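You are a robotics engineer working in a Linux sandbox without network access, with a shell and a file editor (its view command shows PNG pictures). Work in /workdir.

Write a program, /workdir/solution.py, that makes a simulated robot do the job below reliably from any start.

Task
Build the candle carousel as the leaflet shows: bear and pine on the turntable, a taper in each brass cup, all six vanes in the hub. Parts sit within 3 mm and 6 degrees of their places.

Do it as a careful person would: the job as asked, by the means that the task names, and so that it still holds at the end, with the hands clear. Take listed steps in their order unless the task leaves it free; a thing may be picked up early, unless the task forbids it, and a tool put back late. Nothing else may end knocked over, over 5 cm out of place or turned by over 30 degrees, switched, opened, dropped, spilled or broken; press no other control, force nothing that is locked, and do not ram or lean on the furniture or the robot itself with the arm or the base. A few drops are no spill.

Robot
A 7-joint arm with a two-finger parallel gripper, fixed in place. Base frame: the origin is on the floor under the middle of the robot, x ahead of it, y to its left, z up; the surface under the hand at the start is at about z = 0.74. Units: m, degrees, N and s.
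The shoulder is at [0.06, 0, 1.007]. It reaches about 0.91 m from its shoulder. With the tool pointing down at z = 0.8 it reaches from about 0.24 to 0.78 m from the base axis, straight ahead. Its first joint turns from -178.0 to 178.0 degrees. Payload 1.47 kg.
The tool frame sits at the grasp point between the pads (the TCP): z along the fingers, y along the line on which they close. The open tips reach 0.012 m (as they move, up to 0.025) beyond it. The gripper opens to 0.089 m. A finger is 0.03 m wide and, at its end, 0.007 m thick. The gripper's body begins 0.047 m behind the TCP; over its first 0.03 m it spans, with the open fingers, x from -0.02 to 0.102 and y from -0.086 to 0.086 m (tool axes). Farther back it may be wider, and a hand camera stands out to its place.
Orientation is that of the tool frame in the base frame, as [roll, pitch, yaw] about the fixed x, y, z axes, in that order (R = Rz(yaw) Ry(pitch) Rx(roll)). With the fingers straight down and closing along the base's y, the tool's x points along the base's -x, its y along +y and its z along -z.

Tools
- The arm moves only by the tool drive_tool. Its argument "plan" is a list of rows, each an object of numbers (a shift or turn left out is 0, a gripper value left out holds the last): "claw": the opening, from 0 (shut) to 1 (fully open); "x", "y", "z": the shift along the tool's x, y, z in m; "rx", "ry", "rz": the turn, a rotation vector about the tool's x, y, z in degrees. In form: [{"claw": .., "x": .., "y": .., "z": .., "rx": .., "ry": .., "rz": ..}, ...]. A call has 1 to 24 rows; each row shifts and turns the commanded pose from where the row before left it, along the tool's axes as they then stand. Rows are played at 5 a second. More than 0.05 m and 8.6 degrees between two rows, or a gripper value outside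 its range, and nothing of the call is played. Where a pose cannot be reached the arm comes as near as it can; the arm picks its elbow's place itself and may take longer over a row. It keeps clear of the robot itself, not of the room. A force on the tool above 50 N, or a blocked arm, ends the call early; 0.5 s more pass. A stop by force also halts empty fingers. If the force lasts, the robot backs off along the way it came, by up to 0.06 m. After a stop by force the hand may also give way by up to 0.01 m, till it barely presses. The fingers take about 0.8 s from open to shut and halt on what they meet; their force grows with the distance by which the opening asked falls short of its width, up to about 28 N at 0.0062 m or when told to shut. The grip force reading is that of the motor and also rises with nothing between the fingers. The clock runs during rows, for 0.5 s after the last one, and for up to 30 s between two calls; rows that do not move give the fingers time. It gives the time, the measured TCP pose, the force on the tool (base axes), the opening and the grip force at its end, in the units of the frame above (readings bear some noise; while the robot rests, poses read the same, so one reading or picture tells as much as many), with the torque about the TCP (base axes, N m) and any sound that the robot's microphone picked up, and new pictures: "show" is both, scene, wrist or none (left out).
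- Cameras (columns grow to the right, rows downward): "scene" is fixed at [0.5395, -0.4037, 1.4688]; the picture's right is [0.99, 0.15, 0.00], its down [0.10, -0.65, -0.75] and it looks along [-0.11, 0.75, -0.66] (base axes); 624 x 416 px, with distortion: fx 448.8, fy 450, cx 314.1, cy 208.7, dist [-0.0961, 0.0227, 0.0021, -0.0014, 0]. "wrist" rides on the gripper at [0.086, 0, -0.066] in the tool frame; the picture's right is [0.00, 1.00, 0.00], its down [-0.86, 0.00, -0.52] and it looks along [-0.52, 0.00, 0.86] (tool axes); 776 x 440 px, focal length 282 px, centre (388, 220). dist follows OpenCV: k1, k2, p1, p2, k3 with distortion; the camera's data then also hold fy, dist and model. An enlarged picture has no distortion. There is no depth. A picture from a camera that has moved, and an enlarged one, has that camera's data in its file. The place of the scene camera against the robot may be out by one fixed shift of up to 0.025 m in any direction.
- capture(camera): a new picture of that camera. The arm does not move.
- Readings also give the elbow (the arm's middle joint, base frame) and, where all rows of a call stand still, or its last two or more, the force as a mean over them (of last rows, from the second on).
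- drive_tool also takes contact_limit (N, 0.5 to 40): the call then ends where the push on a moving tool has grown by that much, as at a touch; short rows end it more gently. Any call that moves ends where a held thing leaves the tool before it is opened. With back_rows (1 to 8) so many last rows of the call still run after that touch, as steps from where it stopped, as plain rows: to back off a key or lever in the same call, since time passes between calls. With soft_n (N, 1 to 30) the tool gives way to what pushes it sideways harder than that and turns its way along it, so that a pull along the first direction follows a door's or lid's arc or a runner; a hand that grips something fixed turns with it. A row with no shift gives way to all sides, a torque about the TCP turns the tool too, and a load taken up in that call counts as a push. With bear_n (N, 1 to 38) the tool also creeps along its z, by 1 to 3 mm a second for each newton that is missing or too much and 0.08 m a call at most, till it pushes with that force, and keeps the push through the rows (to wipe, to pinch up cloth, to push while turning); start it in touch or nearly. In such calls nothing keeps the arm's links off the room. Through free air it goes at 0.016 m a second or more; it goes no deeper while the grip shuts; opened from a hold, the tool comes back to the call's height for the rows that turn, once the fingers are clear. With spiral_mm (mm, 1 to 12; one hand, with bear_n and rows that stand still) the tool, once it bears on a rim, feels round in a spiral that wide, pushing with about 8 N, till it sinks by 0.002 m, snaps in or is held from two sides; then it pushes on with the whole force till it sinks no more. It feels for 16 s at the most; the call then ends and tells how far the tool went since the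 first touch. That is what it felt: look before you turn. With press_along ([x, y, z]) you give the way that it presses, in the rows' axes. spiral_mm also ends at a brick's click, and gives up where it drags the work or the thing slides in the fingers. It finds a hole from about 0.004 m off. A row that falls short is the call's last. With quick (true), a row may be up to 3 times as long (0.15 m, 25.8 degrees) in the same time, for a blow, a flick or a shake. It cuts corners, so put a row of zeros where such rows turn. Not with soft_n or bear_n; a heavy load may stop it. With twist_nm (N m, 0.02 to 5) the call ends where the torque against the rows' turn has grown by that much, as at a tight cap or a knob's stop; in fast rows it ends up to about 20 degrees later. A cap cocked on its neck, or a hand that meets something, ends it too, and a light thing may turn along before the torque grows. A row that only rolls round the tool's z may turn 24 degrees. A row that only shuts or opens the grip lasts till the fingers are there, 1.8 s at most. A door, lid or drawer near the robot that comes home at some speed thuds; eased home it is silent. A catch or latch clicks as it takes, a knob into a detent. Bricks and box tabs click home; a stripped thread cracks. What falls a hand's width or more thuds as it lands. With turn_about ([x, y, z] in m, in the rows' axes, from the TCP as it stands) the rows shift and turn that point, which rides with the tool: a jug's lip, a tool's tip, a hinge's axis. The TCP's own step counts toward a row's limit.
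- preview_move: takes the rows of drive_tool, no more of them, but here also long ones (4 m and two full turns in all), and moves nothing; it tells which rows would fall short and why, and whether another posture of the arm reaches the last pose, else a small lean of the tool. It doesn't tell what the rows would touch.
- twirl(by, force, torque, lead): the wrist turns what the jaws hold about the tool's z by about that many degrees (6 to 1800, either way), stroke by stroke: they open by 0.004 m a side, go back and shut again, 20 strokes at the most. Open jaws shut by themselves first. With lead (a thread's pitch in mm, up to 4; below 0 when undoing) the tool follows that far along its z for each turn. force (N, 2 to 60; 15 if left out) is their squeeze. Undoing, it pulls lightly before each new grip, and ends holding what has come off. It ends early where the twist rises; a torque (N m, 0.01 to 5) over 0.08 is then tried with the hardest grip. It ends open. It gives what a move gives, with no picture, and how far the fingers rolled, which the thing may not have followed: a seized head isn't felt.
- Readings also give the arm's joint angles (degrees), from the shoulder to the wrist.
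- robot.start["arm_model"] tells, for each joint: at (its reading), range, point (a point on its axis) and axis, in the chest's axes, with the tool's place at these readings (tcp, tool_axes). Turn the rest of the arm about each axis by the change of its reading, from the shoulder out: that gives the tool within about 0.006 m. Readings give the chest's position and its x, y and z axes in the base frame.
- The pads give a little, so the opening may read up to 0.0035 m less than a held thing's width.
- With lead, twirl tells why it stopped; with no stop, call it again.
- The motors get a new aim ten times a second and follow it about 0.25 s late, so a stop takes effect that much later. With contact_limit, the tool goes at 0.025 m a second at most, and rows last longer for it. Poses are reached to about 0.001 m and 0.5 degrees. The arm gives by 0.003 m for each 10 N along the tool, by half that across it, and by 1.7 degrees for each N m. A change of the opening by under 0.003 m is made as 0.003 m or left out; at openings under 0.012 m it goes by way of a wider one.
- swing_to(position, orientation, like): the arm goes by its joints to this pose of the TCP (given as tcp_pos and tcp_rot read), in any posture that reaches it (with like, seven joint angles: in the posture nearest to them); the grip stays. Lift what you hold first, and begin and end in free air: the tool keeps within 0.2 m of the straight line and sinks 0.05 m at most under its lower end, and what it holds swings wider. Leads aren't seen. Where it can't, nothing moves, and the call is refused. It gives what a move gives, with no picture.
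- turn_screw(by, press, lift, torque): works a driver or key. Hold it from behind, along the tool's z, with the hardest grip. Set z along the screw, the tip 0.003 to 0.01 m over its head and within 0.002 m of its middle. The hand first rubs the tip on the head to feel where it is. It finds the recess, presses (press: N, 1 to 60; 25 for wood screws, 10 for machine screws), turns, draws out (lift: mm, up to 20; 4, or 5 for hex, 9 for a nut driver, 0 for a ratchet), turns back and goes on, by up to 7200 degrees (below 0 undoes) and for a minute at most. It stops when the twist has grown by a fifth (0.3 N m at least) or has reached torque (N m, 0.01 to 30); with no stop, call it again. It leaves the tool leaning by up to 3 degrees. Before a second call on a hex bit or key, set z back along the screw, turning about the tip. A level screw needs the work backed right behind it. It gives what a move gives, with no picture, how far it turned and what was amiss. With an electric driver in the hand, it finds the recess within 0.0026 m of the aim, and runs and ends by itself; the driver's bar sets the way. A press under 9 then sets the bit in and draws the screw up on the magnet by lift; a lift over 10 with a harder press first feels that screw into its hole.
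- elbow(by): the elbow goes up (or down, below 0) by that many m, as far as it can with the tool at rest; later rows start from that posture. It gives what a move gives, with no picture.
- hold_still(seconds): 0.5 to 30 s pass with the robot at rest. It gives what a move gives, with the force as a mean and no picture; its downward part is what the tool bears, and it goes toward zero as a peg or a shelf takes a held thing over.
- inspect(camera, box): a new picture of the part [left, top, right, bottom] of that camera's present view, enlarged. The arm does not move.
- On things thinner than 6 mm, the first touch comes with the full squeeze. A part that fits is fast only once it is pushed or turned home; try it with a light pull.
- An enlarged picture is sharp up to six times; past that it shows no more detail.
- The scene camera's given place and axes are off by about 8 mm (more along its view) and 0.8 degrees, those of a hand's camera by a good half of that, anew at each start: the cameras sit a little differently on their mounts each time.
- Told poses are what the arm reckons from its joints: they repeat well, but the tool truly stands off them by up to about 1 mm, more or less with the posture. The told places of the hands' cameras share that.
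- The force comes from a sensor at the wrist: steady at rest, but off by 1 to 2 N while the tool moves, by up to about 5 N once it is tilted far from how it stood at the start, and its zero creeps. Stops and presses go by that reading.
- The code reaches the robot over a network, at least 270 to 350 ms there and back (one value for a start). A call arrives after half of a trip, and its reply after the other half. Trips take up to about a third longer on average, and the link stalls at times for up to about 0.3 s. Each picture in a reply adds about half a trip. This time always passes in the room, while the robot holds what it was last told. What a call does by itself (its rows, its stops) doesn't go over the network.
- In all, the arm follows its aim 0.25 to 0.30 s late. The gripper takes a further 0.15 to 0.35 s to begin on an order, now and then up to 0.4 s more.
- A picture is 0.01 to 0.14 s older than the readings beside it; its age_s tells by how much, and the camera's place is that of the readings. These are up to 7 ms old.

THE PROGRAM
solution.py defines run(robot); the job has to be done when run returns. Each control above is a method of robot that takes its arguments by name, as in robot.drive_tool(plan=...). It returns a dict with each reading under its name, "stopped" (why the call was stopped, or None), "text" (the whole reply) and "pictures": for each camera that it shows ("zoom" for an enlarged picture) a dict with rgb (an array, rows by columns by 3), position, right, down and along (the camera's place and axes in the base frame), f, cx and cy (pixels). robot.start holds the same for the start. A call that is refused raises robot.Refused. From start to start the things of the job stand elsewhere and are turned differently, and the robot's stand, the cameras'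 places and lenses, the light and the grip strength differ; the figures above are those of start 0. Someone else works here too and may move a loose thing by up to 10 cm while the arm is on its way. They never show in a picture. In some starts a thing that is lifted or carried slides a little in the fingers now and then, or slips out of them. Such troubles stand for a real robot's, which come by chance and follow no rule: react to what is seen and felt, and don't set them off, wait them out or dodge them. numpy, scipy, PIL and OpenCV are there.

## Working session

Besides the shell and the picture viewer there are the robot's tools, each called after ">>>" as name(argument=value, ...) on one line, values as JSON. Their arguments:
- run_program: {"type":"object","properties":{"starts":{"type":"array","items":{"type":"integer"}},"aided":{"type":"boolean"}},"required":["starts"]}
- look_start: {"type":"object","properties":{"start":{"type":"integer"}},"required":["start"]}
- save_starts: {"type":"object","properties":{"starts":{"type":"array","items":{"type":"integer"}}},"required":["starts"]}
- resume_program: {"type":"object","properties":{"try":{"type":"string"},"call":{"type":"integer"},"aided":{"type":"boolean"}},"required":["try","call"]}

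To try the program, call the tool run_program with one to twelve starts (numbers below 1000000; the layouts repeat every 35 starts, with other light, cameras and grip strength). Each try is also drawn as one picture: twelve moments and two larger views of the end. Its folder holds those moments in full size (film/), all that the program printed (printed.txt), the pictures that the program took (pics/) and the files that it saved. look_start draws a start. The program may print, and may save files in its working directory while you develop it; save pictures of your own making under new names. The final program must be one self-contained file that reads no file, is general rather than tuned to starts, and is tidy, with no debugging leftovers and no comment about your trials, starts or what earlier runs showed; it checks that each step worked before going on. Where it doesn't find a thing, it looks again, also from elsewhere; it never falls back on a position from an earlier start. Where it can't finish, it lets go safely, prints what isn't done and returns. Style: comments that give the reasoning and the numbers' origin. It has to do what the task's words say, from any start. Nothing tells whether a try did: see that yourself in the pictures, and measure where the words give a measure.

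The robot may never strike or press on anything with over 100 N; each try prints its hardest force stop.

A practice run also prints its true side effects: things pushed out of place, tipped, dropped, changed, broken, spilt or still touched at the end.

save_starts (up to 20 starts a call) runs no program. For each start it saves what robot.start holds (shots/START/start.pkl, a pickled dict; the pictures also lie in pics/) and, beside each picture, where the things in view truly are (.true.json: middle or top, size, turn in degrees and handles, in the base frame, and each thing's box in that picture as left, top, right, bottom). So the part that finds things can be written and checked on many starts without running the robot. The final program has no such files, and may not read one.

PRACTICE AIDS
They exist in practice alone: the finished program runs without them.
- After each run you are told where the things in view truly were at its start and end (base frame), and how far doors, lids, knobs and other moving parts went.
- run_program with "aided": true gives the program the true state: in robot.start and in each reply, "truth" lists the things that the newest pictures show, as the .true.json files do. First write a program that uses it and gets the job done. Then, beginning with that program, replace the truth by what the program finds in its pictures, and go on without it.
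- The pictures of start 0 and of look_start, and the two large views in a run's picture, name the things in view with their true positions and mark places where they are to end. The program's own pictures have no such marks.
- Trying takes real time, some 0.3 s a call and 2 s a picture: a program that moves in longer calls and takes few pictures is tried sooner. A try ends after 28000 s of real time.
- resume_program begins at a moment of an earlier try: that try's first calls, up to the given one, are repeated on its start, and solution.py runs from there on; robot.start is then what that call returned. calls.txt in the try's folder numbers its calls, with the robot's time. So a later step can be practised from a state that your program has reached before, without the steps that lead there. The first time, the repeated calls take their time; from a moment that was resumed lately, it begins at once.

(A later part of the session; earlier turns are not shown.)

View /workdir/dev/v.jpg

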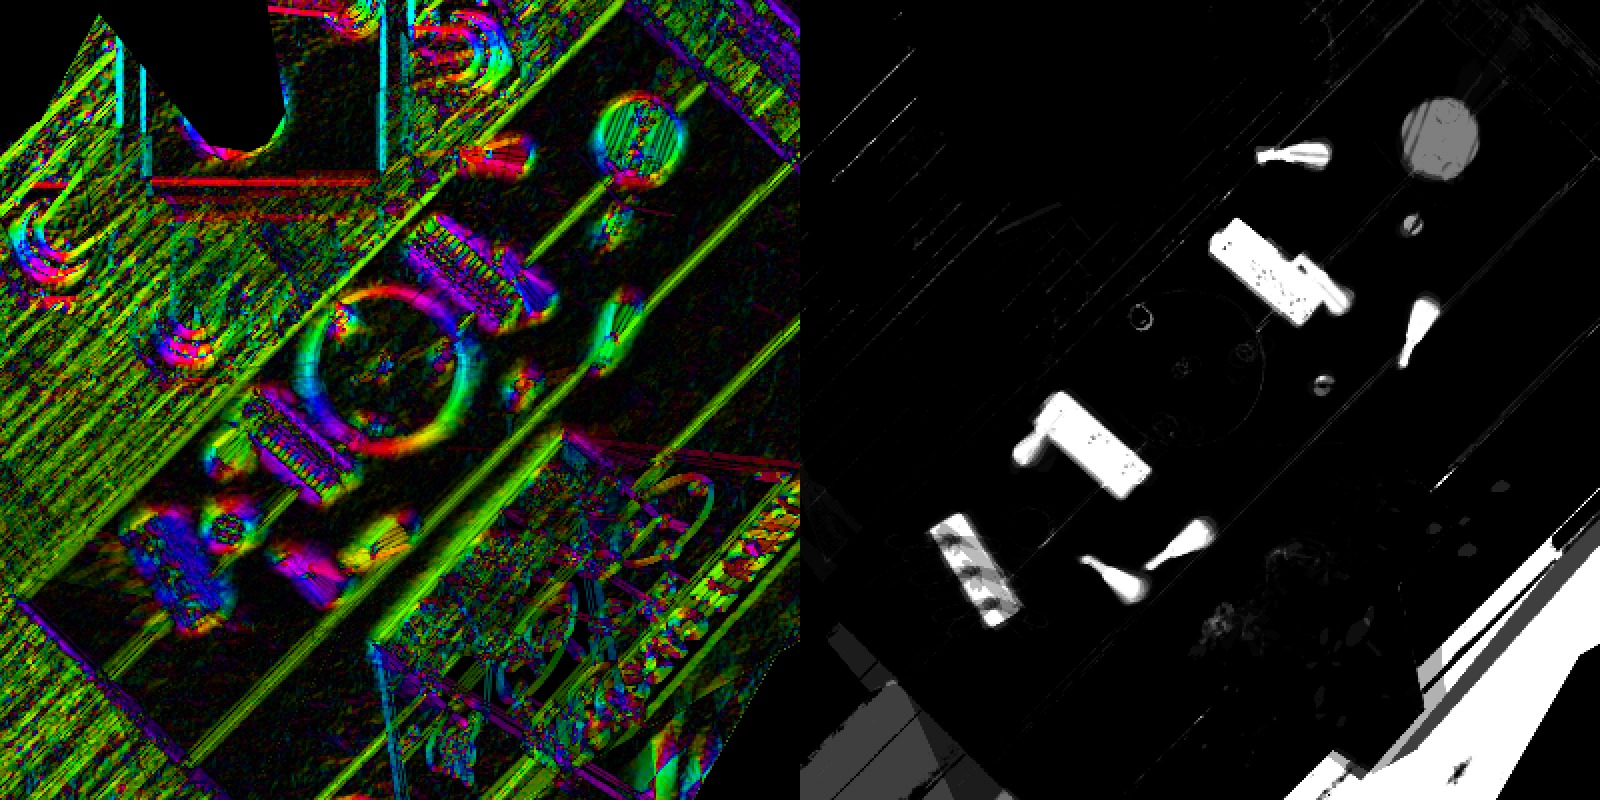

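```bash
cd /workdir && wc -l src/*.py && ls dev runs
```

```text
    23 src/00_head.py
    67 src/10_geometry.py
   171 src/20_shape.py
   142 src/30_kit.py
   209 src/40_arm.py
   509 src/50_vision.py
   307 src/60_scene.py
   421 src/70_planning.py
   191 src/80_lookout.py
   253 src/90_builder.py
  2293 total
dev:
_all.py
a.txt
b.txt
build.sh
c1.py
e1.py
e2.py
e3.py
e4.py
e5.py
g1.pkl
g1.py
g2.py
geo.py
kin0.py
lay.py
lib.py
m0.jpg
m1.jpg
m2.jpg
mont.py
ov.py
show.py
spy.py
t1.py
t2.py
t3.py
t4.py
t5.py
t6.py
t7.py
v.jpg
v2.jpg
v3.jpg
xlib.py

runs:
002_start1
004_start0
005_start0
006_start0
008_start0
009_start0
010_start0
010_start12
010_start16
010_start2
010_start22
010_start28
010_start30
010_start33
010_start4
010_start5
010_start7
010_start9
011_start33
012_start0
013_start33
014_start33
015_start12
015_start16
015_start2
015_start22
015_start30
015_start4
015_start5
015_start7
015_start9
016_start2
```

```bash
cd /workdir && cat src/00_head.py src/10_geometry.py src/20_shape.py src/30_kit.py
```

```text
"""Build the candle carousel in the order of its leaflet.

Turntable on the pin, bear and pine in its rings, tapers in the cups, hub on the
spigot, three alternate vanes, then the other three.

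Everything is found with the hand camera: a survey from above gives rough places,
and models of the parts are then fitted to the edges in enlarged pictures. Each
part is looked at just before it is taken, again in the fingers together with the
seat it goes into, and once more after it is let go.
"""
import collections
import functools
import itertools

import cv2
import numpy as np
from scipy import ndimage
from scipy.spatial import ConvexHull, cKDTree
from scipy.spatial.transform import Rotation


class Setback(Exception):
    """A step went wrong in a way that a fresh look and another attempt may mend."""


# ---------------------------------------------------------------------------
# Rigid motions (4 x 4 matrices, metres; angles in degrees unless told)
# ---------------------------------------------------------------------------

MM = 0.001
UP = np.array([0.0, 0.0, 1.0])


def pose(R=np.eye(3), p=(0, 0, 0)):
    T = np.eye(4)
    T[:3, :3], T[:3, 3] = R, p
    return T


def shift(x=0.0, y=0.0, z=0.0):
    return pose(p=(x, y, z))


def turn(vector):
    """Rotation matrix of a rotation vector in radians."""
    return cv2.Rodrigues(np.array(vector, float))[0]


def turn_vector(R):
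    return Rotation.from_matrix(R).as_rotvec()


def rot(axis, degrees):
    return pose(turn(np.eye(3)["xyz".index(axis)] * np.radians(degrees)))


def inv(T):
    return pose(T[:3, :3].T, -T[:3, :3].T @ T[:3, 3])


def apply(T, points):
    return np.asarray(points) @ T[:3, :3].T + T[:3, 3]


def unit(v):
    return v / np.maximum(np.linalg.norm(v, axis=-1, keepdims=True), 1e-12)


def nudge(T, step):
    """T shifted by step[:3] and turned about its own origin by step[3:] (outer axes)."""
    return pose(turn(step[3:]) @ T[:3, :3], T[:3, 3] + step[:3])


def heading(T):
    return np.degrees(np.arctan2(T[1, 0], T[0, 0]))


def lean(T):
    """Angle between the frame's z and the vertical."""
    return np.degrees(np.arccos(np.clip(T[2, 2], -1, 1)))


def gap(A, B):
    """Distance and angle between two poses."""
    return (np.linalg.norm(A[:3, 3] - B[:3, 3]),
            np.degrees(np.linalg.norm(turn_vector(A[:3, :3].T @ B[:3, :3]))))


def wrap(degrees, period=360.0):
    return (degrees + period / 2) % period - period / 2


# ---------------------------------------------------------------------------
# Shapes: edges to fit, convex solids to hide and to bump, all given in mm
# ---------------------------------------------------------------------------

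COLOURS = ("table", "wood", "red", "amber", "green", "black", "white", "steel")


def circle(radius, count, centre=(0, 0)):
    a = np.arange(count) * 2 * np.pi / count
    return np.c_[np.cos(a), np.sin(a)] * radius + centre


def rectangle(x0, x1, y0, y1):
    return np.array([(x0, y0), (x1, y0), (x1, y1), (x0, y1)], float)


def level(points, z):
    return np.c_[points, np.full(len(points), z)]


def convex_pieces(outline):
    """Cut an anticlockwise outline into triangles (ear clipping), unless it is convex."""
    def left(a, b, c):
        return (b - a)[..., 0] * (c - a)[..., 1] - (b - a)[..., 1] * (c - a)[..., 0]

    if (left(np.roll(outline, 1, 0), outline, np.roll(outline, -1, 0)) >= 0).all():
        return [outline]
    rest, pieces = list(outline), []
    while len(rest) > 3:
        for i in range(len(rest)):
            a, b, c = rest[i - 1], rest[i], rest[(i + 1) % len(rest)]
            p = np.array(rest)
            within = (left(a, b, p) > 1e-9) & (left(b, c, p) > 1e-9) & (left(c, a, p) > 1e-9)
            if left(a, b, c) > 1e-9 and not within.any():
                pieces.append(np.array([a, b, c]))
                del rest[i]
                break
        else:
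            break
    return pieces + [np.array(rest)]


def skin(hull, spacing):
    """Points on a convex hull, one for each cube of that size; corners come first."""
    points = [hull.points[hull.vertices]]
    for corners in hull.points[hull.simplices]:
        count = int(np.ptp(corners, axis=0).max() / spacing * 1.5) + 1
        i, j = np.triu_indices(count + 1)
        points.append(np.c_[i, j - i, count - j] / count @ corners)
    points = np.vstack(points)
    cubes = np.floor(points / spacing + 0.51).astype(int) @ (1, 2 ** 12, 2 ** 24)
    return points[np.unique(cubes, return_index=True)[1]]


class Shape:
    """A part as the camera sees it.

    An edge is a row of: both ends, the normals of its two faces, the widths of
    these faces, whether it only shows as an outline (the side of something
    round) and its colour.
    """

    def __init__(self, colour):
        self.colour = colour
        self.rows, self.hulls, self.hull_colours = [], [], []

    def add_edges(self, a, b, n1, n2, w1, w2, soft=False, colour=None, frame=np.eye(4)):
        one = np.ones((len(a), 1))
        R = frame[:3, :3].T
        self.rows.append(np.hstack([
            apply(frame, a * MM), apply(frame, b * MM), one * n1 @ R, one * n2 @ R,
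            one * np.reshape(w1, (-1, 1)) * MM, one * np.reshape(w2, (-1, 1)) * MM,
            one * soft, one * COLOURS.index(colour or self.colour)]))

    def add_solid(self, points, colour=None, frame=np.eye(4)):
        self.hulls.append(apply(frame, np.array(points, float) * MM))
        self.hull_colours.append(COLOURS.index(colour or self.colour))
        return self

    def prism(self, outline, z0, z1, colour=None, frame=np.eye(4)):
        """An anticlockwise outline drawn out from z0 to z1."""
        a = np.array(outline, float)
        b = np.roll(a, -1, 0)
        length = np.linalg.norm(b - a, axis=1)
        side = level(unit(b - a)[:, ::-1] * (1, -1), 0)
        across = np.ptp(a, axis=0).min()
        for z, face in ((z0, -UP), (z1, UP)):
            self.add_edges(level(a, z), level(b, z), side, face, z1 - z0, across,
                           colour=colour, frame=frame)
        self.add_edges(level(a, z0), level(a, z1), side, np.roll(side, 1, 0), length,
                       np.roll(length, 1), colour=colour, frame=frame)
        for piece in convex_pieces(a):
            self.add_solid(np.r_[level(piece, z0), level(piece, z1)], colour, frame)
        return self

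    def lathe(self, profile, centre=(0, 0), colour=None, count=48):
        """A turned piece; the profile lists (radius, height) from the bottom up."""
        p = np.array([(0, profile[0][1]), *profile, (0, profile[-1][1])], float)
        length = np.linalg.norm(np.diff(p, axis=0), axis=1)
        slope = unit(np.diff(p, axis=0))
        out = unit(circle(1, count) + np.roll(circle(1, count), -1, 0))
        normals = [level(out * dz, -dr) for dr, dz in slope]
        rings = [level(circle(r, count, centre), z) for r, z in p]
        for i in range(1, len(p) - 1):
            self.add_edges(rings[i], np.roll(rings[i], -1, 0), normals[i - 1], normals[i],
                           length[i - 1], length[i], colour=colour)
            if p[i + 1, 1] > p[i, 1]:
                self.add_edges(rings[i], rings[i + 1], normals[i], np.roll(normals[i], 1, 0),
                               length[i], length[i], True, colour)
                self.add_solid(np.r_[rings[i][::3], rings[i + 1][::3]], colour)
        return self

    def hole(self, outline, z, face=UP, colour=None):
        """The mouth of a hole in a level face."""
        a = level(outline, z)
        self.add_edges(a, np.roll(a, -1, 0), face, face, 10, 10, colour=colour)
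        return self

    def done(self, spacing=2.5):
        """Work out the solids' planes, and a cloud of surface points `spacing` mm apart."""
        self.edges = np.vstack(self.rows) if self.rows else np.zeros((0, 16))
        hulls = [ConvexHull(points) for points in self.hulls]
        planes = [np.unique(hull.equations.round(6), axis=0) for hull in hulls]
        self.planes = np.vstack(planes)
        self.first_plane = np.cumsum([0] + [len(p) for p in planes[:-1]])
        self.corners = np.vstack(self.hulls)
        self.centre = (self.corners.min(0) + self.corners.max(0)) / 2
        self.radius = np.linalg.norm(self.corners - self.centre, axis=1).max()
        if spacing:
            skins = [skin(hull, spacing * MM) for hull in hulls]
            middles, counts = [s.mean(0) for s in skins], [len(s) for s in skins]
            self.mass_centre = np.average([(s.min(0) + s.max(0)) / 2 for s in skins], axis=0,
                                          weights=[hull.volume for hull in hulls])
            self.cloud = np.vstack(skins)
            self.core = 0.6 * self.cloud + 0.4 * np.repeat(middles, counts, axis=0)
            self.cloud_colours = np.repeat(self.hull_colours, counts)
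        return self

    def resting(self, down):
        """The stable pose on a level surface in which `down` points most nearly down."""
        hull = ConvexHull(self.corners)
        normals, heights = hull.equations[:, :3], -hull.equations @ np.r_[self.mass_centre, 1]
        # A face is stable where the foot of the centre of mass lies within the hull.
        feet = self.mass_centre + normals * heights[:, None]
        stable = (feet @ normals.T + hull.equations[:, 3]).max(1) < 0.01 * MM
        face = np.argmax(np.where(stable, normals @ down, -9))
        axis = unit(np.cross(normals[face], -UP) + (1e-9, 0, 0))
        R = turn(axis * np.arccos(np.clip(-normals[face, 2], -1, 1)))
        return pose(R, (0, 0, -hull.equations[face, 3]))

    def hides(self, points, eye):
        """Which points (own frame) lie behind or within this shape, seen from the eye."""
        reach = np.linalg.norm(eye - points, axis=1)
        ray = (eye - points) / reach[:, None]
        hidden = np.zeros(len(points), bool)
        near = np.linalg.norm(np.cross(self.centre - points, ray), axis=1) < self.radius
        # The solids are shrunk by 0.1 mm, so that an edge is not hidden by its own faces.
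        height = points[near] @ self.planes[:, :3].T + self.planes[:, 3] + 0.1 * MM
        rate = ray[near] @ self.planes[:, :3].T
        t = -height / np.where(np.abs(rate) < 1e-9, 1e-9, rate)
        enter = np.maximum.reduceat(np.where(rate < -1e-9, t, 0), self.first_plane, axis=1)
        leave = np.minimum.reduceat(np.where(rate >= -1e-9, t, 9), self.first_plane, axis=1)
        hidden[near] = (np.maximum(enter, 0) < np.minimum(leave, reach[near, None])).any(1)
        return hidden

    def clearance(self, points):
        """A lower bound of each point's distance (own frame); below 0 within."""
        height = points @ self.planes[:, :3].T + self.planes[:, 3]
        return np.maximum.reduceat(height, self.first_plane, axis=1).min(1)


# ---------------------------------------------------------------------------
# The kit: sizes in mm, measured on the parts; z is up as they are built in
# ---------------------------------------------------------------------------

TABLE = 0.74                # the work surface, as given with the robot
UPRIGHT = rot("x", 90)      # stands an outline up in the x-z plane
CUPS = [rot("z", 90 + 120 * k) @ shift(94.2 * MM, 0, 23 * MM) for k in range(3)]
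RINGS = [rot("z", 180 * k) @ shift(39 * MM, 0, 6 * MM) @ rot("z", -90) for k in range(2)]
SOCKETS = [rot("z", 60 * k) @ shift(19.1 * MM, 0, 18 * MM) for k in range(6)]
WASHER = shift(z=28 * MM)   # where the turntable sits on the base
COLLAR = shift(z=135 * MM)  # where the hub sits on the turntable
BORES = [shift(55 * MM * k, 0, 6 * MM) for k in (-1, 0, 1)]
SLOTS = [shift(-12.8 * MM, 65 * MM * k, 24.7 * MM) @ rot("y", 5) for k in (-1, 0, 1)]


def base_shape():
    shape = Shape("red").lathe([(115, 0), (115, 16), (110, 22)], count=96)
    shape.lathe([(11, 22), (11, 28)], colour="amber")
    shape.lathe([(3, 28), (3, 77), (1.5, 79)], colour="steel")
    for cup in CUPS:
        centre = cup[:2, 3] / MM
        shape.lathe([(16, 22), (16, 23), (13, 23), (13, 40)], centre, "amber")
        shape.hole(circle(11.1, 24, centre), 40, colour="amber")
    return shape.done(4)


def turntable_shape():
    shape = Shape("wood").lathe([(60, 0), (60, 6), (9, 6), (9, 124), (13, 131.3), (13, 135),
                                 (5, 135), (5, 149), (3, 151)])
    for ring in RINGS:
        centre = ring[:2, 3] / MM
        shape.lathe([(17.1, 6), (17.1, 11.7)], centre).hole(circle(15.3, 24, centre), 11.7)
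    return shape.done()


def pine_shape():
    half = [(4, 10), (4, 18.5), (19, 18.5), (8, 34.5), (15, 34.5), (5, 50.5), (10, 50.5)]
    outline = half + [(0, 68)] + [(-x, z) for x, z in reversed(half)]
    shape = Shape("wood").lathe([(14, 0), (14, 10)])
    return shape.prism(outline, -3.9, 3.9, "green", UPRIGHT).done()


def bear_shape():
    outline = [(-18.5, 10), (-13.4, 10), (-10.4, 22.2), (-7, 10), (-1.3, 10), (-5.5, 22.6),
               (2.8, 23.2), (2.8, 10), (7.4, 10), (8.9, 22.2), (12, 10), (18.3, 10),
               (15.5, 14.2), (14.6, 25.2), (19.4, 27.6), (25.7, 27.4), (26.5, 29.6),
               (23.1, 34.7), (18.9, 37.8), (17.2, 40.5), (14.7, 40), (9.1, 44), (3.6, 41.7),
               (-5, 43.3), (-13.1, 42.3), (-17.1, 36.9), (-19.1, 27.9)]
    shape = Shape("wood").lathe([(14, 0), (14, 10)])
    return shape.prism(outline, -4, 4, "black", UPRIGHT).done()


def taper_shape():
    shape = Shape("amber").lathe([(9, 0), (9, 76), (3, 85)])
    return shape.lathe([(0.8, 85), (0.8, 91)], colour="white").done()


def hub_shape():
    shape = Shape("red").lathe([(28.2, 0), (28.2, 18)]).hole(circle(5.5, 24), 18)
    for socket in SOCKETS:
        mouth = level(rectangle(-4.25, 4.25, -4.25, 4.25), 0) * MM
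        shape.hole(apply(socket, mouth)[:, :2] / MM, 18)
    return shape.hole(circle(5.5, 24), 0, -UP).done()


def vane_shape():
    """The origin is where the peg leaves the shank; x runs out to the blade."""
    shape = Shape("wood").prism(rectangle(-4, 4, -3.9, 3.9), -11.5, 0)
    shape.add_solid(np.r_[level(rectangle(-4, 4, -3.9, 3.9), -11.5),
                          level(rectangle(-2.5, 2.5, -2.4, 2.4), -13)])
    shape.prism(rectangle(-4, 42, -3.9, 3.9), 0, 12)
    blade = [(36, -9), (92, -23), (104, -13), (107, 0), (104, 13), (92, 23), (36, 9)]
    return shape.prism(blade, -1.4, 1.4, frame=shift(z=6 * MM) @ rot("x", 30)).done()


def block_shape():
    shape = Shape("wood").prism(rectangle(-85, 85, -25, 25), 0, 22)
    for bore in BORES:
        shape.hole(circle(10.2, 24, bore[:2, 3] / MM), 22)
    return shape.done(3)


def holder_shape():
    shape = Shape("wood").prism(rectangle(-32.5, 32.5, -90, 90), 0, 8)
    shape.prism(rectangle(-24.6, -2.4, -90, 90), 8, 24)
    for slot in SLOTS:
        shape.hole(rectangle(-4.25, 4.25, -4.25, 4.25) + slot[:2, 3] / MM, 24)
    return shape.done(3)


def leaflet_shape():
    """A card that leans back; its foot lies behind it, out of the arm's way."""
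    card = [(-97, 0), (-94.5, 0), (47, 265), (45, 266)]
    return Shape("white").prism(card, -210, 210, frame=rot("z", 90) @ UPRIGHT).done(8)


def spins(step, period):
    return [rot("z", angle) for angle in range(0, period, step)]


class Kind:
    """A sort of thing.

    period: the turn about z after which it looks the same (0 if it is round).
    doubts: moves that change its looks so little that a fit has to try each of them.
    downs:  the sides that it may rest on, the usual one first; None is standing upright.
    entry:  how far (mm) it sinks from first touching its seat to sitting in it.
    nose:   the point (mm) that meets the seat first.
    """

    def __init__(self, name, count, shape, period, doubts=(np.eye(4),), downs=(None,), entry=0,
                 nose=(0, 0, 0)):
        self.name, self.count, self.shape = name, count, shape
        self.period, self.doubts = period, doubts
        self.rests = [np.eye(4) if down is None else shape.resting(down) for down in downs]
        self.entry, self.nose = entry * MM, np.array(nose) * MM


# A vane may lie propped on something, rolled and pitched about the middle of its blade.
PROPPED = [shift(0.07, 0, 0.006) @ rot("y", pitch) @ rot("x", roll) @ shift(-0.07, 0, -0.006)
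           for pitch in (0, 14, -14, -28) for roll in (0, 25, -25)]
BASE = Kind("base", 1, base_shape(), 120, spins(15, 120))
TURNTABLE = Kind("turntable", 1, turntable_shape(), 180, spins(15, 180), [None, (1, 0, 0.3)], 51)
BEAR = Kind("bear", 1, bear_shape(), 360, spins(180, 360), [None, (0, 1, 0), (0, -1, 0)], 5.7)
PINE = Kind("pine", 1, pine_shape(), 180, downs=[None, (0, 1, 0)], entry=5.7)
TAPER = Kind("taper", 3, taper_shape(), 0, downs=[None, (1, 0, 0)], entry=17)
HUB = Kind("hub", 1, hub_shape(), 60, spins(15, 60), [None, (0, 0, 1), (1, 0, 0)], 16)
VANE = Kind("vane", 6, vane_shape(), 360, PROPPED, [(0, 0, -1), (0, 1, 0), (0, -0.5, 0.87)], 13,
            nose=(0, 0, -13))
BLOCK = Kind("candle block", 1, block_shape(), 180)
HOLDER = Kind("vane holder", 2, holder_shape(), 360,
              [spin @ shift(y=y * MM) for spin in spins(180, 360) for y in (0, -14, 14)])
LEAFLET = Kind("leaflet", 1, leaflet_shape(), 360)
# In the order of the search: what is easy to tell comes first, and then explains the rest.
KINDS = (BASE, LEAFLET, TURNTABLE, HUB, TAPER, HOLDER, BLOCK, BEAR, PINE, VANE)
# The steps of the leaflet: each kind of part, what it goes onto, and the seats there.
STEPS = {TURNTABLE: (BASE, [WASHER]), BEAR: (TURNTABLE, RINGS), PINE: (TURNTABLE, RINGS),
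         TAPER: (BASE, CUPS), HUB: (TURNTABLE, [COLLAR]), VANE: (HUB, SOCKETS)}
# Where the kit keeps some of its parts.
STORES = {VANE: (HOLDER, SLOTS), TAPER: (BLOCK, BORES)}
```

```bash
cd /workdir && cat src/40_arm.py src/60_scene.py
```

```text
# ---------------------------------------------------------------------------
# The hand and the arm
# ---------------------------------------------------------------------------

FULL_OPENING = 0.089
# The hand camera in the tool frame, as given with the robot (it looks 31 degrees inward).
MOUNT = shift(0.0865, 0, -0.0663) @ rot("y", -31.1) @ rot("z", 90)
# The mast of the robot's stand, from the shoulder; the arm's links stop 0.11 m short of it.
MAST, MAST_GAP = np.array([-0.16, 0.14]), 0.11


def fingertip(opening):
    """How far the tips stand beyond the TCP: 12 mm when open, swinging on 55 mm links."""
    return 0.012 + np.sqrt(0.055 ** 2 - (opening / 2 - 0.009) ** 2) - 0.042


def hand_boxes(opening):
    """Boxes (low corner, high corner) round the half of the hand with y >= 0."""
    y, z = opening / 2 / MM, fingertip(opening) / MM
    return MM * np.array([
        [(-15, y, z - 40), (15, y + 7, z)],                     # pad
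        [(-9, y, z - 52), (9, y + 13, z - 8)],                  # plate behind it
        [(-14, y, z - 52), (14, y + 20, z - 35)],               # its hinge
        [(-16, 0, -47), (16, y + 32, z - 46)],                  # links, widening upward
        [(-16, 0, -105), (16, min(y + 53, 87), z - 54)],
        [(-20, 0, -80), (20, 52, -47)],                         # housing
        [(-28, 0, -152), (28, 52, -77)],
        [(-50, 0, -125), (0, 20, -83)],                         # connector
        [(75, 0, -94), (114, 14, -55)],                         # camera
        [(0, 0, -160), (100, 20, -85)],                         # its bracket
        [(-46, 0, -290), (46, 46, -150)]])                      # wrist


def box_clearance(boxes, points):
    """Distance from the boxes, mirrored in y, to each point (tool frame); below 0 within."""
    folded = np.c_[points[:, 0], np.abs(points[:, 1]), points[:, 2]][:, None]
    low = np.where(boxes[:, 0] == 0, -1, boxes[:, 0]) * (0, 1, 0) + boxes[:, 0] * (1, 0, 1)
    outside = np.maximum(low - folded, folded - boxes[:, 1])
    return (np.sqrt((np.maximum(outside, 0) ** 2).sum(2)) + np.minimum(outside.max(2), 0)).min(1)


def box_corners(boxes):
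    """Eight corners of each box and of its mirror image."""
    pick = np.array(list(itertools.product((0, 1), repeat=3)))
    corners = boxes[:, pick, np.arange(3)]
    return np.r_[corners, corners * (1, -1, 1)]


def pointing_down(yaw, tilt=0.0):
    """Tool axes with x towards `yaw` and the fingers tilted from straight down towards it."""
    return rot("z", yaw) @ rot("x", 180) @ rot("y", tilt)


class Kinematics:
    """The arm's chain from robot.start, for many postures at once (radians)."""

    def __init__(self, start):
        model, chest = start["arm_model"], np.array(start["chest position"])
        self.zero, self.limits = np.radians(model["at"]), np.radians(model["range"])
        self.points, self.axes = model["point"] + chest, unit(np.array(model["axis"]))
        self.tool = pose(Rotation.from_matrix(np.transpose(model["tool_axes"])).as_matrix(),
                         model["tcp"] + chest)
        self.shoulder = self.points[1]
        # Narrower than the joints allow: leaning back, the elbow meets the stand's mast; the arm
        # is straight with joint 4 near 22 and folded at 170; a forearm rolled far is near a flip.
        self.limits[1, 0] = np.radians(-27)
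        self.limits[2:5] = np.radians([(-55, 55), (27, 168), (-88, 88)])

    def forward(self, q):
        """Tool poses, and a point on and the direction of each joint's axis."""
        R, t = np.tile(np.eye(3), (len(q), 1, 1)), np.zeros((len(q), 3))
        points, axes = np.zeros((2, len(q), 7, 3))
        for j in range(7):
            points[:, j], axes[:, j] = R @ self.points[j] + t, R @ self.axes[j]
            R = R @ Rotation.from_rotvec(np.outer(q[:, j] - self.zero[j], self.axes[j])).as_matrix()
            t = points[:, j] - R @ self.points[j]
        T = np.tile(np.eye(4), (len(q), 1, 1))
        T[:, :3, :3], T[:, :3, 3] = R, t
        return T @ self.tool, points, axes

    def inverse(self, poses, seed=None):
        """Elbow-up postures for the poses, and the room left to the nearest limit (degrees;
        2 mm from the mast count as one)."""
        poses = np.reshape(poses, (-1, 4, 4))
        if seed is None:
            wrist = poses[:, :3, 3] - 0.25 * poses[:, :3, 2] - self.shoulder
            q = np.tile(np.radians([0, 25, 0, 85, 0, 60, 0]), (len(poses), 1))
            q[:, 0] = np.arctan2(wrist[:, 1], wrist[:, 0])
            left = np.swapaxes(self.forward(q)[0], 1, 2)[:, :3, :3] @ poses[:, :3, :3]
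            q[:, 6] = np.arctan2(left[:, 1, 0] - left[:, 0, 1], left[:, 0, 0] + left[:, 1, 1])
        else:
            q = np.array(seed, float) * np.ones((len(poses), 1))
        # A faint pull keeps the elbow upright (joint 3) and the forearm unrolled (joint 5), and a
        # stronger one keeps joint 1 from turning the upper arm towards the mast.
        pull, farthest = np.array([0, 0, 2e-4, 0, 2e-5, 0, 0]), np.radians(95) * np.eye(7)[0]
        for step in range(24):
            T, points, axes = self.forward(q)
            miss = np.c_[poses[:, :3, 3] - T[:, :3, 3],
                         0.2 * turn_vector(poses[:, :3, :3] @ np.swapaxes(T[:, :3, :3], 1, 2))]
            J = np.concatenate([np.cross(axes, T[:, None, :3, 3] - points), 0.2 * axes], 2)
            weight = (pull + 1e-3 * (q > farthest) * (farthest > 0)) * (step < 18)
            change = np.linalg.solve(J @ np.swapaxes(J, 1, 2) + (weight + 1e-4)[:, None] * np.eye(7),
                                     J @ miss[..., None] - (weight * (q - farthest))[..., None])[..., 0]
            q += change / np.maximum(1, np.abs(change).max(1) / 0.4)[:, None]
            q[:, 3] = np.maximum(q[:, 3], np.radians(23))
        if seed is None:
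            q[:, 6] = wrap(q[:, 6], 2 * np.pi)
        room = np.degrees(np.minimum(q - self.limits[:, 0], self.limits[:, 1] - q)).min(1)
        links = np.concatenate([np.linspace(points[:, j], points[:, j + 2], 8) for j in (1, 3)])
        apart = np.linalg.norm(links[..., :2] - self.shoulder[:2] - MAST, axis=2).min(0)
        room = np.minimum(room, (apart - MAST_GAP) / (2 * MM))
        return q, np.where(np.linalg.norm(miss, axis=1) < MM, room, -99)

    def link_spheres(self, q):
        """Centres of 60 mm spheres that cover the forearm and the wrist."""
        points = self.forward(q)[1]
        share = np.linspace(0, 1, 7)[:, None]
        forearm = points[:, None, 3] * (1 - share) + points[:, None, 5] * share
        return np.concatenate([forearm, points[:, None, 5:7].mean(2)], 1)


def between(A, B, step=0.04):
    """Poses along the straight line from A (left out) to B, within a row's limits."""
    distance, angle = gap(A, B)
    count = int(max(1, np.ceil(distance / step), np.ceil(angle / 8)))
    change = np.r_[B[:3, 3] - A[:3, 3], turn_vector(B[:3, :3] @ A[:3, :3].T)]
    return [nudge(A, change * (k + 1) / count) for k in range(count)]


class Arm:
    """Moves the tool. Rows count from the commanded pose, so that is tracked as `aim`."""

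    def __init__(self, robot):
        self.robot, self.chain = robot, Kinematics(robot.start)
        self.load = None
        self.note(robot.start)
        self.aim = self.pose

    def note(self, reply):
        self.pose = pose(Rotation.from_euler("xyz", reply["tcp_rot"], degrees=True).as_matrix(),
                         reply["tcp_pos"])
        self.joints, self.opening = np.radians(reply["joint angles"]), reply["width"]
        return reply["stopped"]

    def follow(self, poses, **options):
        """Play the poses as rows. Tells whether a touch ended them early."""
        poses = [T for A, B in zip([self.aim, *poses], poses) for T in between(A, B, 0.045)]
        for first in range(0, len(poses), 24):
            batch, rows = poses[first:first + 24], []
            for A, B in zip([self.aim, *batch], batch):
                step = inv(A) @ B
                values = np.r_[step[:3, 3], np.degrees(turn_vector(step[:3, :3]))]
                rows.append(dict(zip(("x", "y", "z", "rx", "ry", "rz"), values.tolist())))
            stopped = self.note(self.robot.drive_tool(plan=rows, **options))
            if stopped:
                # The aim stays on the rows' line, as far along it as the tool got.
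                line = [T for A, B in zip([self.aim, *batch], batch) for T in between(A, B, MM / 4)]
                batch = [min(line, key=lambda T: np.dot(gap(T, self.pose), (1, 0.002)))]
            if self.arrive(batch[-1], stopped, "contact_limit" in options):
                return True
        return False

    def arrive(self, aim, stopped, feeling=False):
        """Take stock after a move. Beyond the joints' dead band (1 mm, 0.5 degrees) the
        reading is trusted over the tracked aim, whose small errors add up on long ways."""
        distance, angle = gap(aim, self.pose)
        self.aim = pose((self.pose if angle > 0.8 else aim)[:3, :3],
                        (self.pose if distance > 1.5 * MM else aim)[:3, 3])
        if self.load and ("left" in str(stopped) or self.opening < 3 * MM):
            name, self.load = self.load.kind.name, None
            raise Setback(f"the {name} slipped out of the fingers")
        if (stopped and not feeling) or distance > 12 * MM or angle > 4:
            raise Setback(f"the arm fell short: {stopped or 'out of reach'}")
        return bool(stopped)

    def move(self, goal, step=0.04, **options):
        return self.follow(between(self.aim, goal, step) + [goal], **options)

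    def settle(self, goal):
        """Come closer over or under the goal than the joints' dead band allows in one move."""
        self.move(goal, 4 * MM)
        for _ in range(3):
            miss = goal[:3, 3] - self.pose[:3, 3]
            if np.hypot(*miss[:2]) < 0.35 * MM:
                break
            self.move(shift(*miss[:2]) @ self.aim)

    def swing(self, goal, joints):
        """Go by the joints, which also undoes the elbow's drift; by rows if that is refused."""
        angles = Rotation.from_matrix(goal[:3, :3]).as_euler("xyz", degrees=True)
        try:
            reply = self.robot.swing_to(position=goal[:3, 3].tolist(), orientation=angles.tolist(),
                                        like=np.degrees(joints).tolist())
        except self.robot.Refused:
            way = self.chain.forward(np.linspace(self.joints, joints, 12)[1:-1])[0]
            self.follow([*way, goal])
        else:
            self.arrive(goal, self.note(reply))

    def grip(self, opening):
        """Open or shut the fingers; the second row gives them time to come to rest."""
        claw = float(np.clip(opening / FULL_OPENING, 0, 1))
        self.note(self.robot.drive_tool(plan=[{"claw": claw}, {"claw": claw}]))

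    def wait(self):
        """Stand still for a moment, to learn whether the load is still there."""
        self.arrive(self.aim, self.note(self.robot.hold_still(seconds=0.5)))


# ---------------------------------------------------------------------------
# What stands where
# ---------------------------------------------------------------------------

# The share of its edges that the pictures bear out: about a quarter for a wrong pose, a half for
# a small dark thing from afar, three quarters from close by.
FOUND, SURE = 0.4, 0.65
# How a thing is searched for: by colour as it usually stands, by its edges where it lies on
# something of its own colour, and on any of its sides.
USUAL, ON_WOOD, FALLEN = range(3)
# The play of the carousel's bearings, as spreads about the seat; both spin freely.
PLAY = {TURNTABLE: (0.8, 0.8, 0.8, 0.8, 0.8, 15), HUB: (1.5, 1.5, 0.8, 1.5, 1.5, 15)}
# How far a part may be from its place, as the task gives it.
TOLERANCE = 3 * MM, 6


class Thing:
    """Something on the table. Once built in or held, it has a parent and rides on it."""

    def __init__(self, kind, T):
        self.kind, self.local = kind, T
        self.parent = self.seat = None

    @property
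    def pose(self):
        return self.local if self.parent is None else self.parent.pose @ self.local

    def put(self, T):
        self.local = T if self.parent is None else inv(self.parent.pose) @ T

    def attach(self, parent, seat=None):
        T = self.pose
        self.parent, self.seat = parent, seat
        self.put(T)

    @property
    def body(self):
        return self.kind.shape, self.pose

    @property
    def cloud(self):
        return apply(self.pose, self.kind.shape.cloud)

    @property
    def corners(self):
        return apply(self.pose, self.kind.shape.corners)

    @property
    def centre(self):
        return apply(self.pose, self.kind.shape.centre)

    @property
    def standing(self):
        return lean(self.pose) < 3 and abs(self.pose[2, 3] - TABLE) < 2.5 * MM

    def misfit(self, place):
        """Distance and angle from a place; the spin of a part on a round seat does not count."""
        change = inv(place) @ self.pose
        spin = wrap(heading(change), self.kind.period) if self.kind in (BEAR, PINE, VANE) else 0
        return np.linalg.norm(change[:3, 3]), np.hypot(lean(change), spin)

    def sits_in(self, parent, seat):
        return bool(np.all(np.less(self.misfit(parent.pose @ seat), TOLERANCE)))


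def share_shown(view, shape, T, others=()):
    probes = apply(T, some(shape.cloud, 30))
    return (view.shows(probes) & ~view.hidden(probes, others)).mean()


def telling_views(views, shape, T, most=5):
    """The views that show the most of the shape, and show it largest."""
    def worth(view):
        distance = np.linalg.norm(view.camera[:3, 3] - apply(T, shape.centre))
        return share_shown(view, shape, T) ** 2 * view.f / distance
    return sorted(views, key=worth, reverse=True)[:most]


def merit(found):
    return found.support * min(found.seen / 0.5, 1)


def best_fit(kind, T, views, others, sigma=STANDING, enough=1.0):
    """Fit from T and from the poses that could be mistaken for it, till one is good enough."""
    views, best = telling_views(views, kind.shape, T), Fit(T, 0.0, 0.0)
    for doubt in kind.doubts:
        best = max(best, fit(kind.shape, T @ doubt, views, sigma, others=others), key=merit)
        if best.support > (min(enough, 0.75) if kind is VANE else enough):
            break
    return best


class Scene:
    def __init__(self):
        self.things, self.outline, self.strangers = [], None, np.zeros((0, 3))

    def all(self, kind):
        return [thing for thing in self.things if thing.kind is kind]

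    def one(self, kind):
        return next(iter(self.all(kind)), None)

    def loose(self, kind):
        return [thing for thing in self.all(kind) if thing.parent is None]

    def children(self, parent):
        return [thing for thing in self.things if thing.parent is parent]

    def family(self, thing):
        """The thing and all that rides on it, parents first."""
        return [thing] + [kin for child in self.children(thing) for kin in self.family(child)]

    def bodies(self, *but):
        return [thing.body for thing in self.things if thing not in but]

    def missing(self):
        return [kind for kind in KINDS if len(self.all(kind)) < kind.count]

    def undone(self):
        """The steps that lack parts, in the leaflet's order."""
        return [kind for kind in STEPS if len(self.all(kind)) - len(self.loose(kind)) < kind.count]

    def open_seats(self, kind):
        """(parent, seat) for the empty seats that the carousel so far offers this kind."""
        carrier, seats = STEPS.get(kind, (None, ()))
        return [(parent, seat) for parent in self.all(carrier) for seat in seats
                if (carrier is BASE or parent.parent)
                and not any(child.seat is seat for child in self.children(parent))]

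    def adopt(self):
        """Count the loose parts that sit in a proper seat as built in."""
        for kind in STEPS:
            for part in self.loose(kind):
                for parent, seat in self.open_seats(kind):
                    if part.sits_in(parent, seat):
                        part.attach(parent, seat)

    def loosen(self, thing):
        for kin in self.family(thing):
            kin.attach(None)

    def overlaps(self, kind, T, leeway=1):
        """Whether a thing at T would run through a known one or through the table."""
        core = apply(T, some(kind.shape.core, 150))
        inside = core[:, 2] < TABLE - 2 * MM
        for shape, other in self.bodies():
            inside |= shape.clearance(apply(inv(other), core)) < 0
        # The solids have no holes, and a taper stands in its block with a fifth of its length.
        return inside.mean() > leeway * (0.35 if kind is TAPER else 0.2)

    def lying_on(self, thing):
        """The other loose parts that lie over this one."""
        cloud, covers = thing.cloud, []
        tree = cKDTree(cloud[:, :2])
        for other in self.things:
            if other is not thing and other.parent is None and other.kind in STEPS:
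                distance, index = tree.query(other.cloud[:, :2])
                over = distance < 2 * MM
                if over.any() and np.median(other.cloud[over, 2] - cloud[index[over], 2]) > 0:
                    covers.append(other)
        return covers

    def left_its_place(self, thing, view):
        """Whether the picture shows bare table where a quarter or more of the thing should be."""
        probes = apply(thing.pose, some(thing.kind.shape.core, 120))
        probes = probes[view.shows(probes) & ~view.hidden(probes, [])]
        if len(probes) < 50:
            return False
        # Bare for 3 mm around, so that a thin thing need not be placed exactly.
        pixels, depth = view.project(probes)
        bare = cv2.distanceTransform((view.colour_map("table") > 127).astype(np.uint8), cv2.DIST_L2, 3)
        return (bare[tuple(pixels[:, ::-1].round().astype(int).T)] > 3 * MM * view.f / depth).mean() > 0.25

    def refit(self, thing, views):
        """Bring a thing's pose up to date if the pictures bear it out; gives the fit."""
        kind, prior, others = thing.kind, thing.pose, self.bodies(thing)
        if thing.parent is None:
            sigma = STANDING if thing.standing else IN_SEAT if kind is TAPER and lean(prior) < 6 else FREE
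        else:
            seat = thing.parent.pose @ thing.seat
            sigma = PLAY.get(kind, IN_SEAT)
            if kind in PLAY:
                prior = seat @ rot("z", heading(inv(seat) @ prior))
        found = fit(kind.shape, prior, telling_views(views, kind.shape, prior), sigma, NEARBY, others)
        if found.support < SURE and (thing.parent is None or kind in PLAY):
            found = max(found, best_fit(kind, prior, views, others, sigma, SURE + 0.1),
                        key=lambda other: merit(other) + 0.04 * (other is found))
        if found.support > FOUND:
            self.turn_least(thing, found.pose, views)
        return found

    def turn_least(self, thing, T, views):
        """Put the thing at the twin of T that is nearest to its pose, or suits what rides on it."""
        def suits(twin):
            thing.put(twin)
            return np.mean([merit(fit(child.kind.shape, child.pose, views, IN_SEAT, NEARBY[1:3],
                                      self.bodies(child))) for child in riders])

        riders = [child for child in self.children(thing) if child.kind not in PLAY]
        period, spin = thing.kind.period, heading(inv(thing.pose) @ T)
        T = T @ rot("z", (wrap(spin, period) if period else 0) - spin)
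        if riders and suits(T) < FOUND:
            twin = max((T @ spin for spin in spins(period, 360)), key=suits)
            T = twin if suits(twin) > FOUND else T
        thing.put(T)

    def find_base(self, top):
        """Nothing else is as large and red, so its colour finds it, whatever stands on it.
        Tells whether it did."""
        top.explain([])
        guesses = [base.pose for base in self.all(BASE)] + [T for _, T in top.search(BASE, self.outline, most=3)]
        found = max((best_fit(BASE, T, top.views, []) for T in guesses), key=merit, default=None)
        # The camera's seat is not yet known at the first look, which spoils the fit.
        if not found or (self.all(BASE) and found.support < FOUND - 0.1):
            return False
        if not self.all(BASE):
            self.things.append(Thing(BASE, found.pose))
        self.turn_least(self.one(BASE), found.pose, top.views)
        return True

    def take_stock(self, top):
        """Keep the loose things that are still in their places, and search for the rest."""
        for thing in [thing for thing in self.things if not thing.parent and thing.kind is not BASE]:
            if thing.kind is LEAFLET or self.refit(thing, top.views).support < FOUND:
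                self.things.remove(thing)
        self.search_all(top, (USUAL, FALLEN))

    def find_strangers(self, top):
        top.explain(self.bodies())
        self.strangers = top.strangers(self.outline)

    def hiding_places(self):
        """Where a part may lie unseen from above, as (points, things): at anything unknown, and
        on or beside the larger things."""
        places, unknown = [], self.strangers[self.strangers[:, 2] < TABLE + 0.025]
        unknown = unknown[np.linalg.norm(unknown[:, :2], axis=1) < 1.0]
        while len(unknown) and len(places) < 3:
            near = np.linalg.norm(unknown - unknown[0], axis=1) < 0.12
            places.append((unknown[near], []))
            unknown = unknown[~near]
        return places + [(thing.cloud, [thing]) for kind in (HOLDER, BASE, BLOCK, TURNTABLE)
                         for thing in self.loose(kind)]

    def search_all(self, top, efforts):
        for effort in efforts:
            for kind in self.missing():
                while kind in self.missing() and self.search(kind, top, effort):
                    self.adopt()

    def guesses(self, kind, top, effort):
        """Rough poses with the spreads of their priors: the seats for this kind in the kit and
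        on the carousel, and then what the top view offers."""
        store, slots = STORES.get(kind, (None, ()))
        seats = [(thing, slot) for thing in self.all(store) for slot in slots] + self.open_seats(kind)
        seats = [parent.pose @ seat @ spin for parent, seat in seats
                 for spin in (kind.doubts if kind in PLAY else [np.eye(4)])]
        rests = (0,) if effort == USUAL else range(len(kind.rests))
        heights = (0, 12 * MM, 22 * MM)[:3 if effort != USUAL and kind in STEPS else 1 + (kind is VANE)]
        top.explain(self.bodies())
        finds = [T for _, T in top.search(kind, self.outline, rests, heights, 16, effort == ON_WOOD)
                 if not self.overlaps(kind, T, 2)]
        sigma = (FREE if kind is VANE or (effort != USUAL and kind in STEPS)
                 else ON_END if kind is TAPER else STANDING)
        return ([(T, IN_SEAT) for T in seats if not self.overlaps(kind, T)]
                + [(T, sigma) for T in finds[:kind.count - len(self.all(kind)) + 2 + effort]])

    def candidates(self, kind, top, effort):
        """Fits from all guesses, the best first."""
        fits = []
        for T, sigma in self.guesses(kind, top, effort):
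            if kind is LEAFLET:
                # Its print is full of false edges, and its colour alone places it well enough.
                return [Fit(T, 1.0, 1.0)]
            if sigma is IN_SEAT:
                fits.append(fit(kind.shape, T, telling_views(top.views, kind.shape, T), sigma,
                                NEARBY, self.bodies()))
            elif not any(found.support > SURE and alike(kind, T, found.pose, 0.02, 45)
                         for found in fits):
                fits.append(best_fit(kind, T, top.views, self.bodies(), sigma))
        return sorted((found for found in fits if found.seen > 0.7), key=merit, reverse=True)

    def search(self, kind, top, effort):
        """Add what can be found of this kind. Tells whether there was anything."""
        fits, before = self.candidates(kind, top, effort), len(self.things)
        # Pale wood has strong edges all over, so a vane has to do better than other things.
        # Doubtful finds wait until the sure ones have explained their part of the pictures.
        least = SURE if effort == ON_WOOD else FOUND + 0.12 * (kind is VANE or effort == FALLEN)
        least = max([least] + [found.support - 0.15 for found in fits])
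        for found in fits:
            if found.support > least and kind in self.missing() and not self.overlaps(kind, found.pose):
                self.things.append(Thing(kind, found.pose))
        return len(self.things) > before

    def reconsider(self, thing, found, top):
        """Search afresh for a thing whose fit is doubtful, and keep the best pose."""
        self.things.remove(thing)
        for effort in (FALLEN, ON_WOOD):
            if found.support < SURE:
                rivals = [rival for rival in self.candidates(thing.kind, top, effort)
                          if not self.overlaps(thing.kind, rival.pose)]
                found = max([found, *rivals], key=merit)
        if found.support > FOUND:
            thing.put(found.pose)
            self.things.append(thing)
        return found
```

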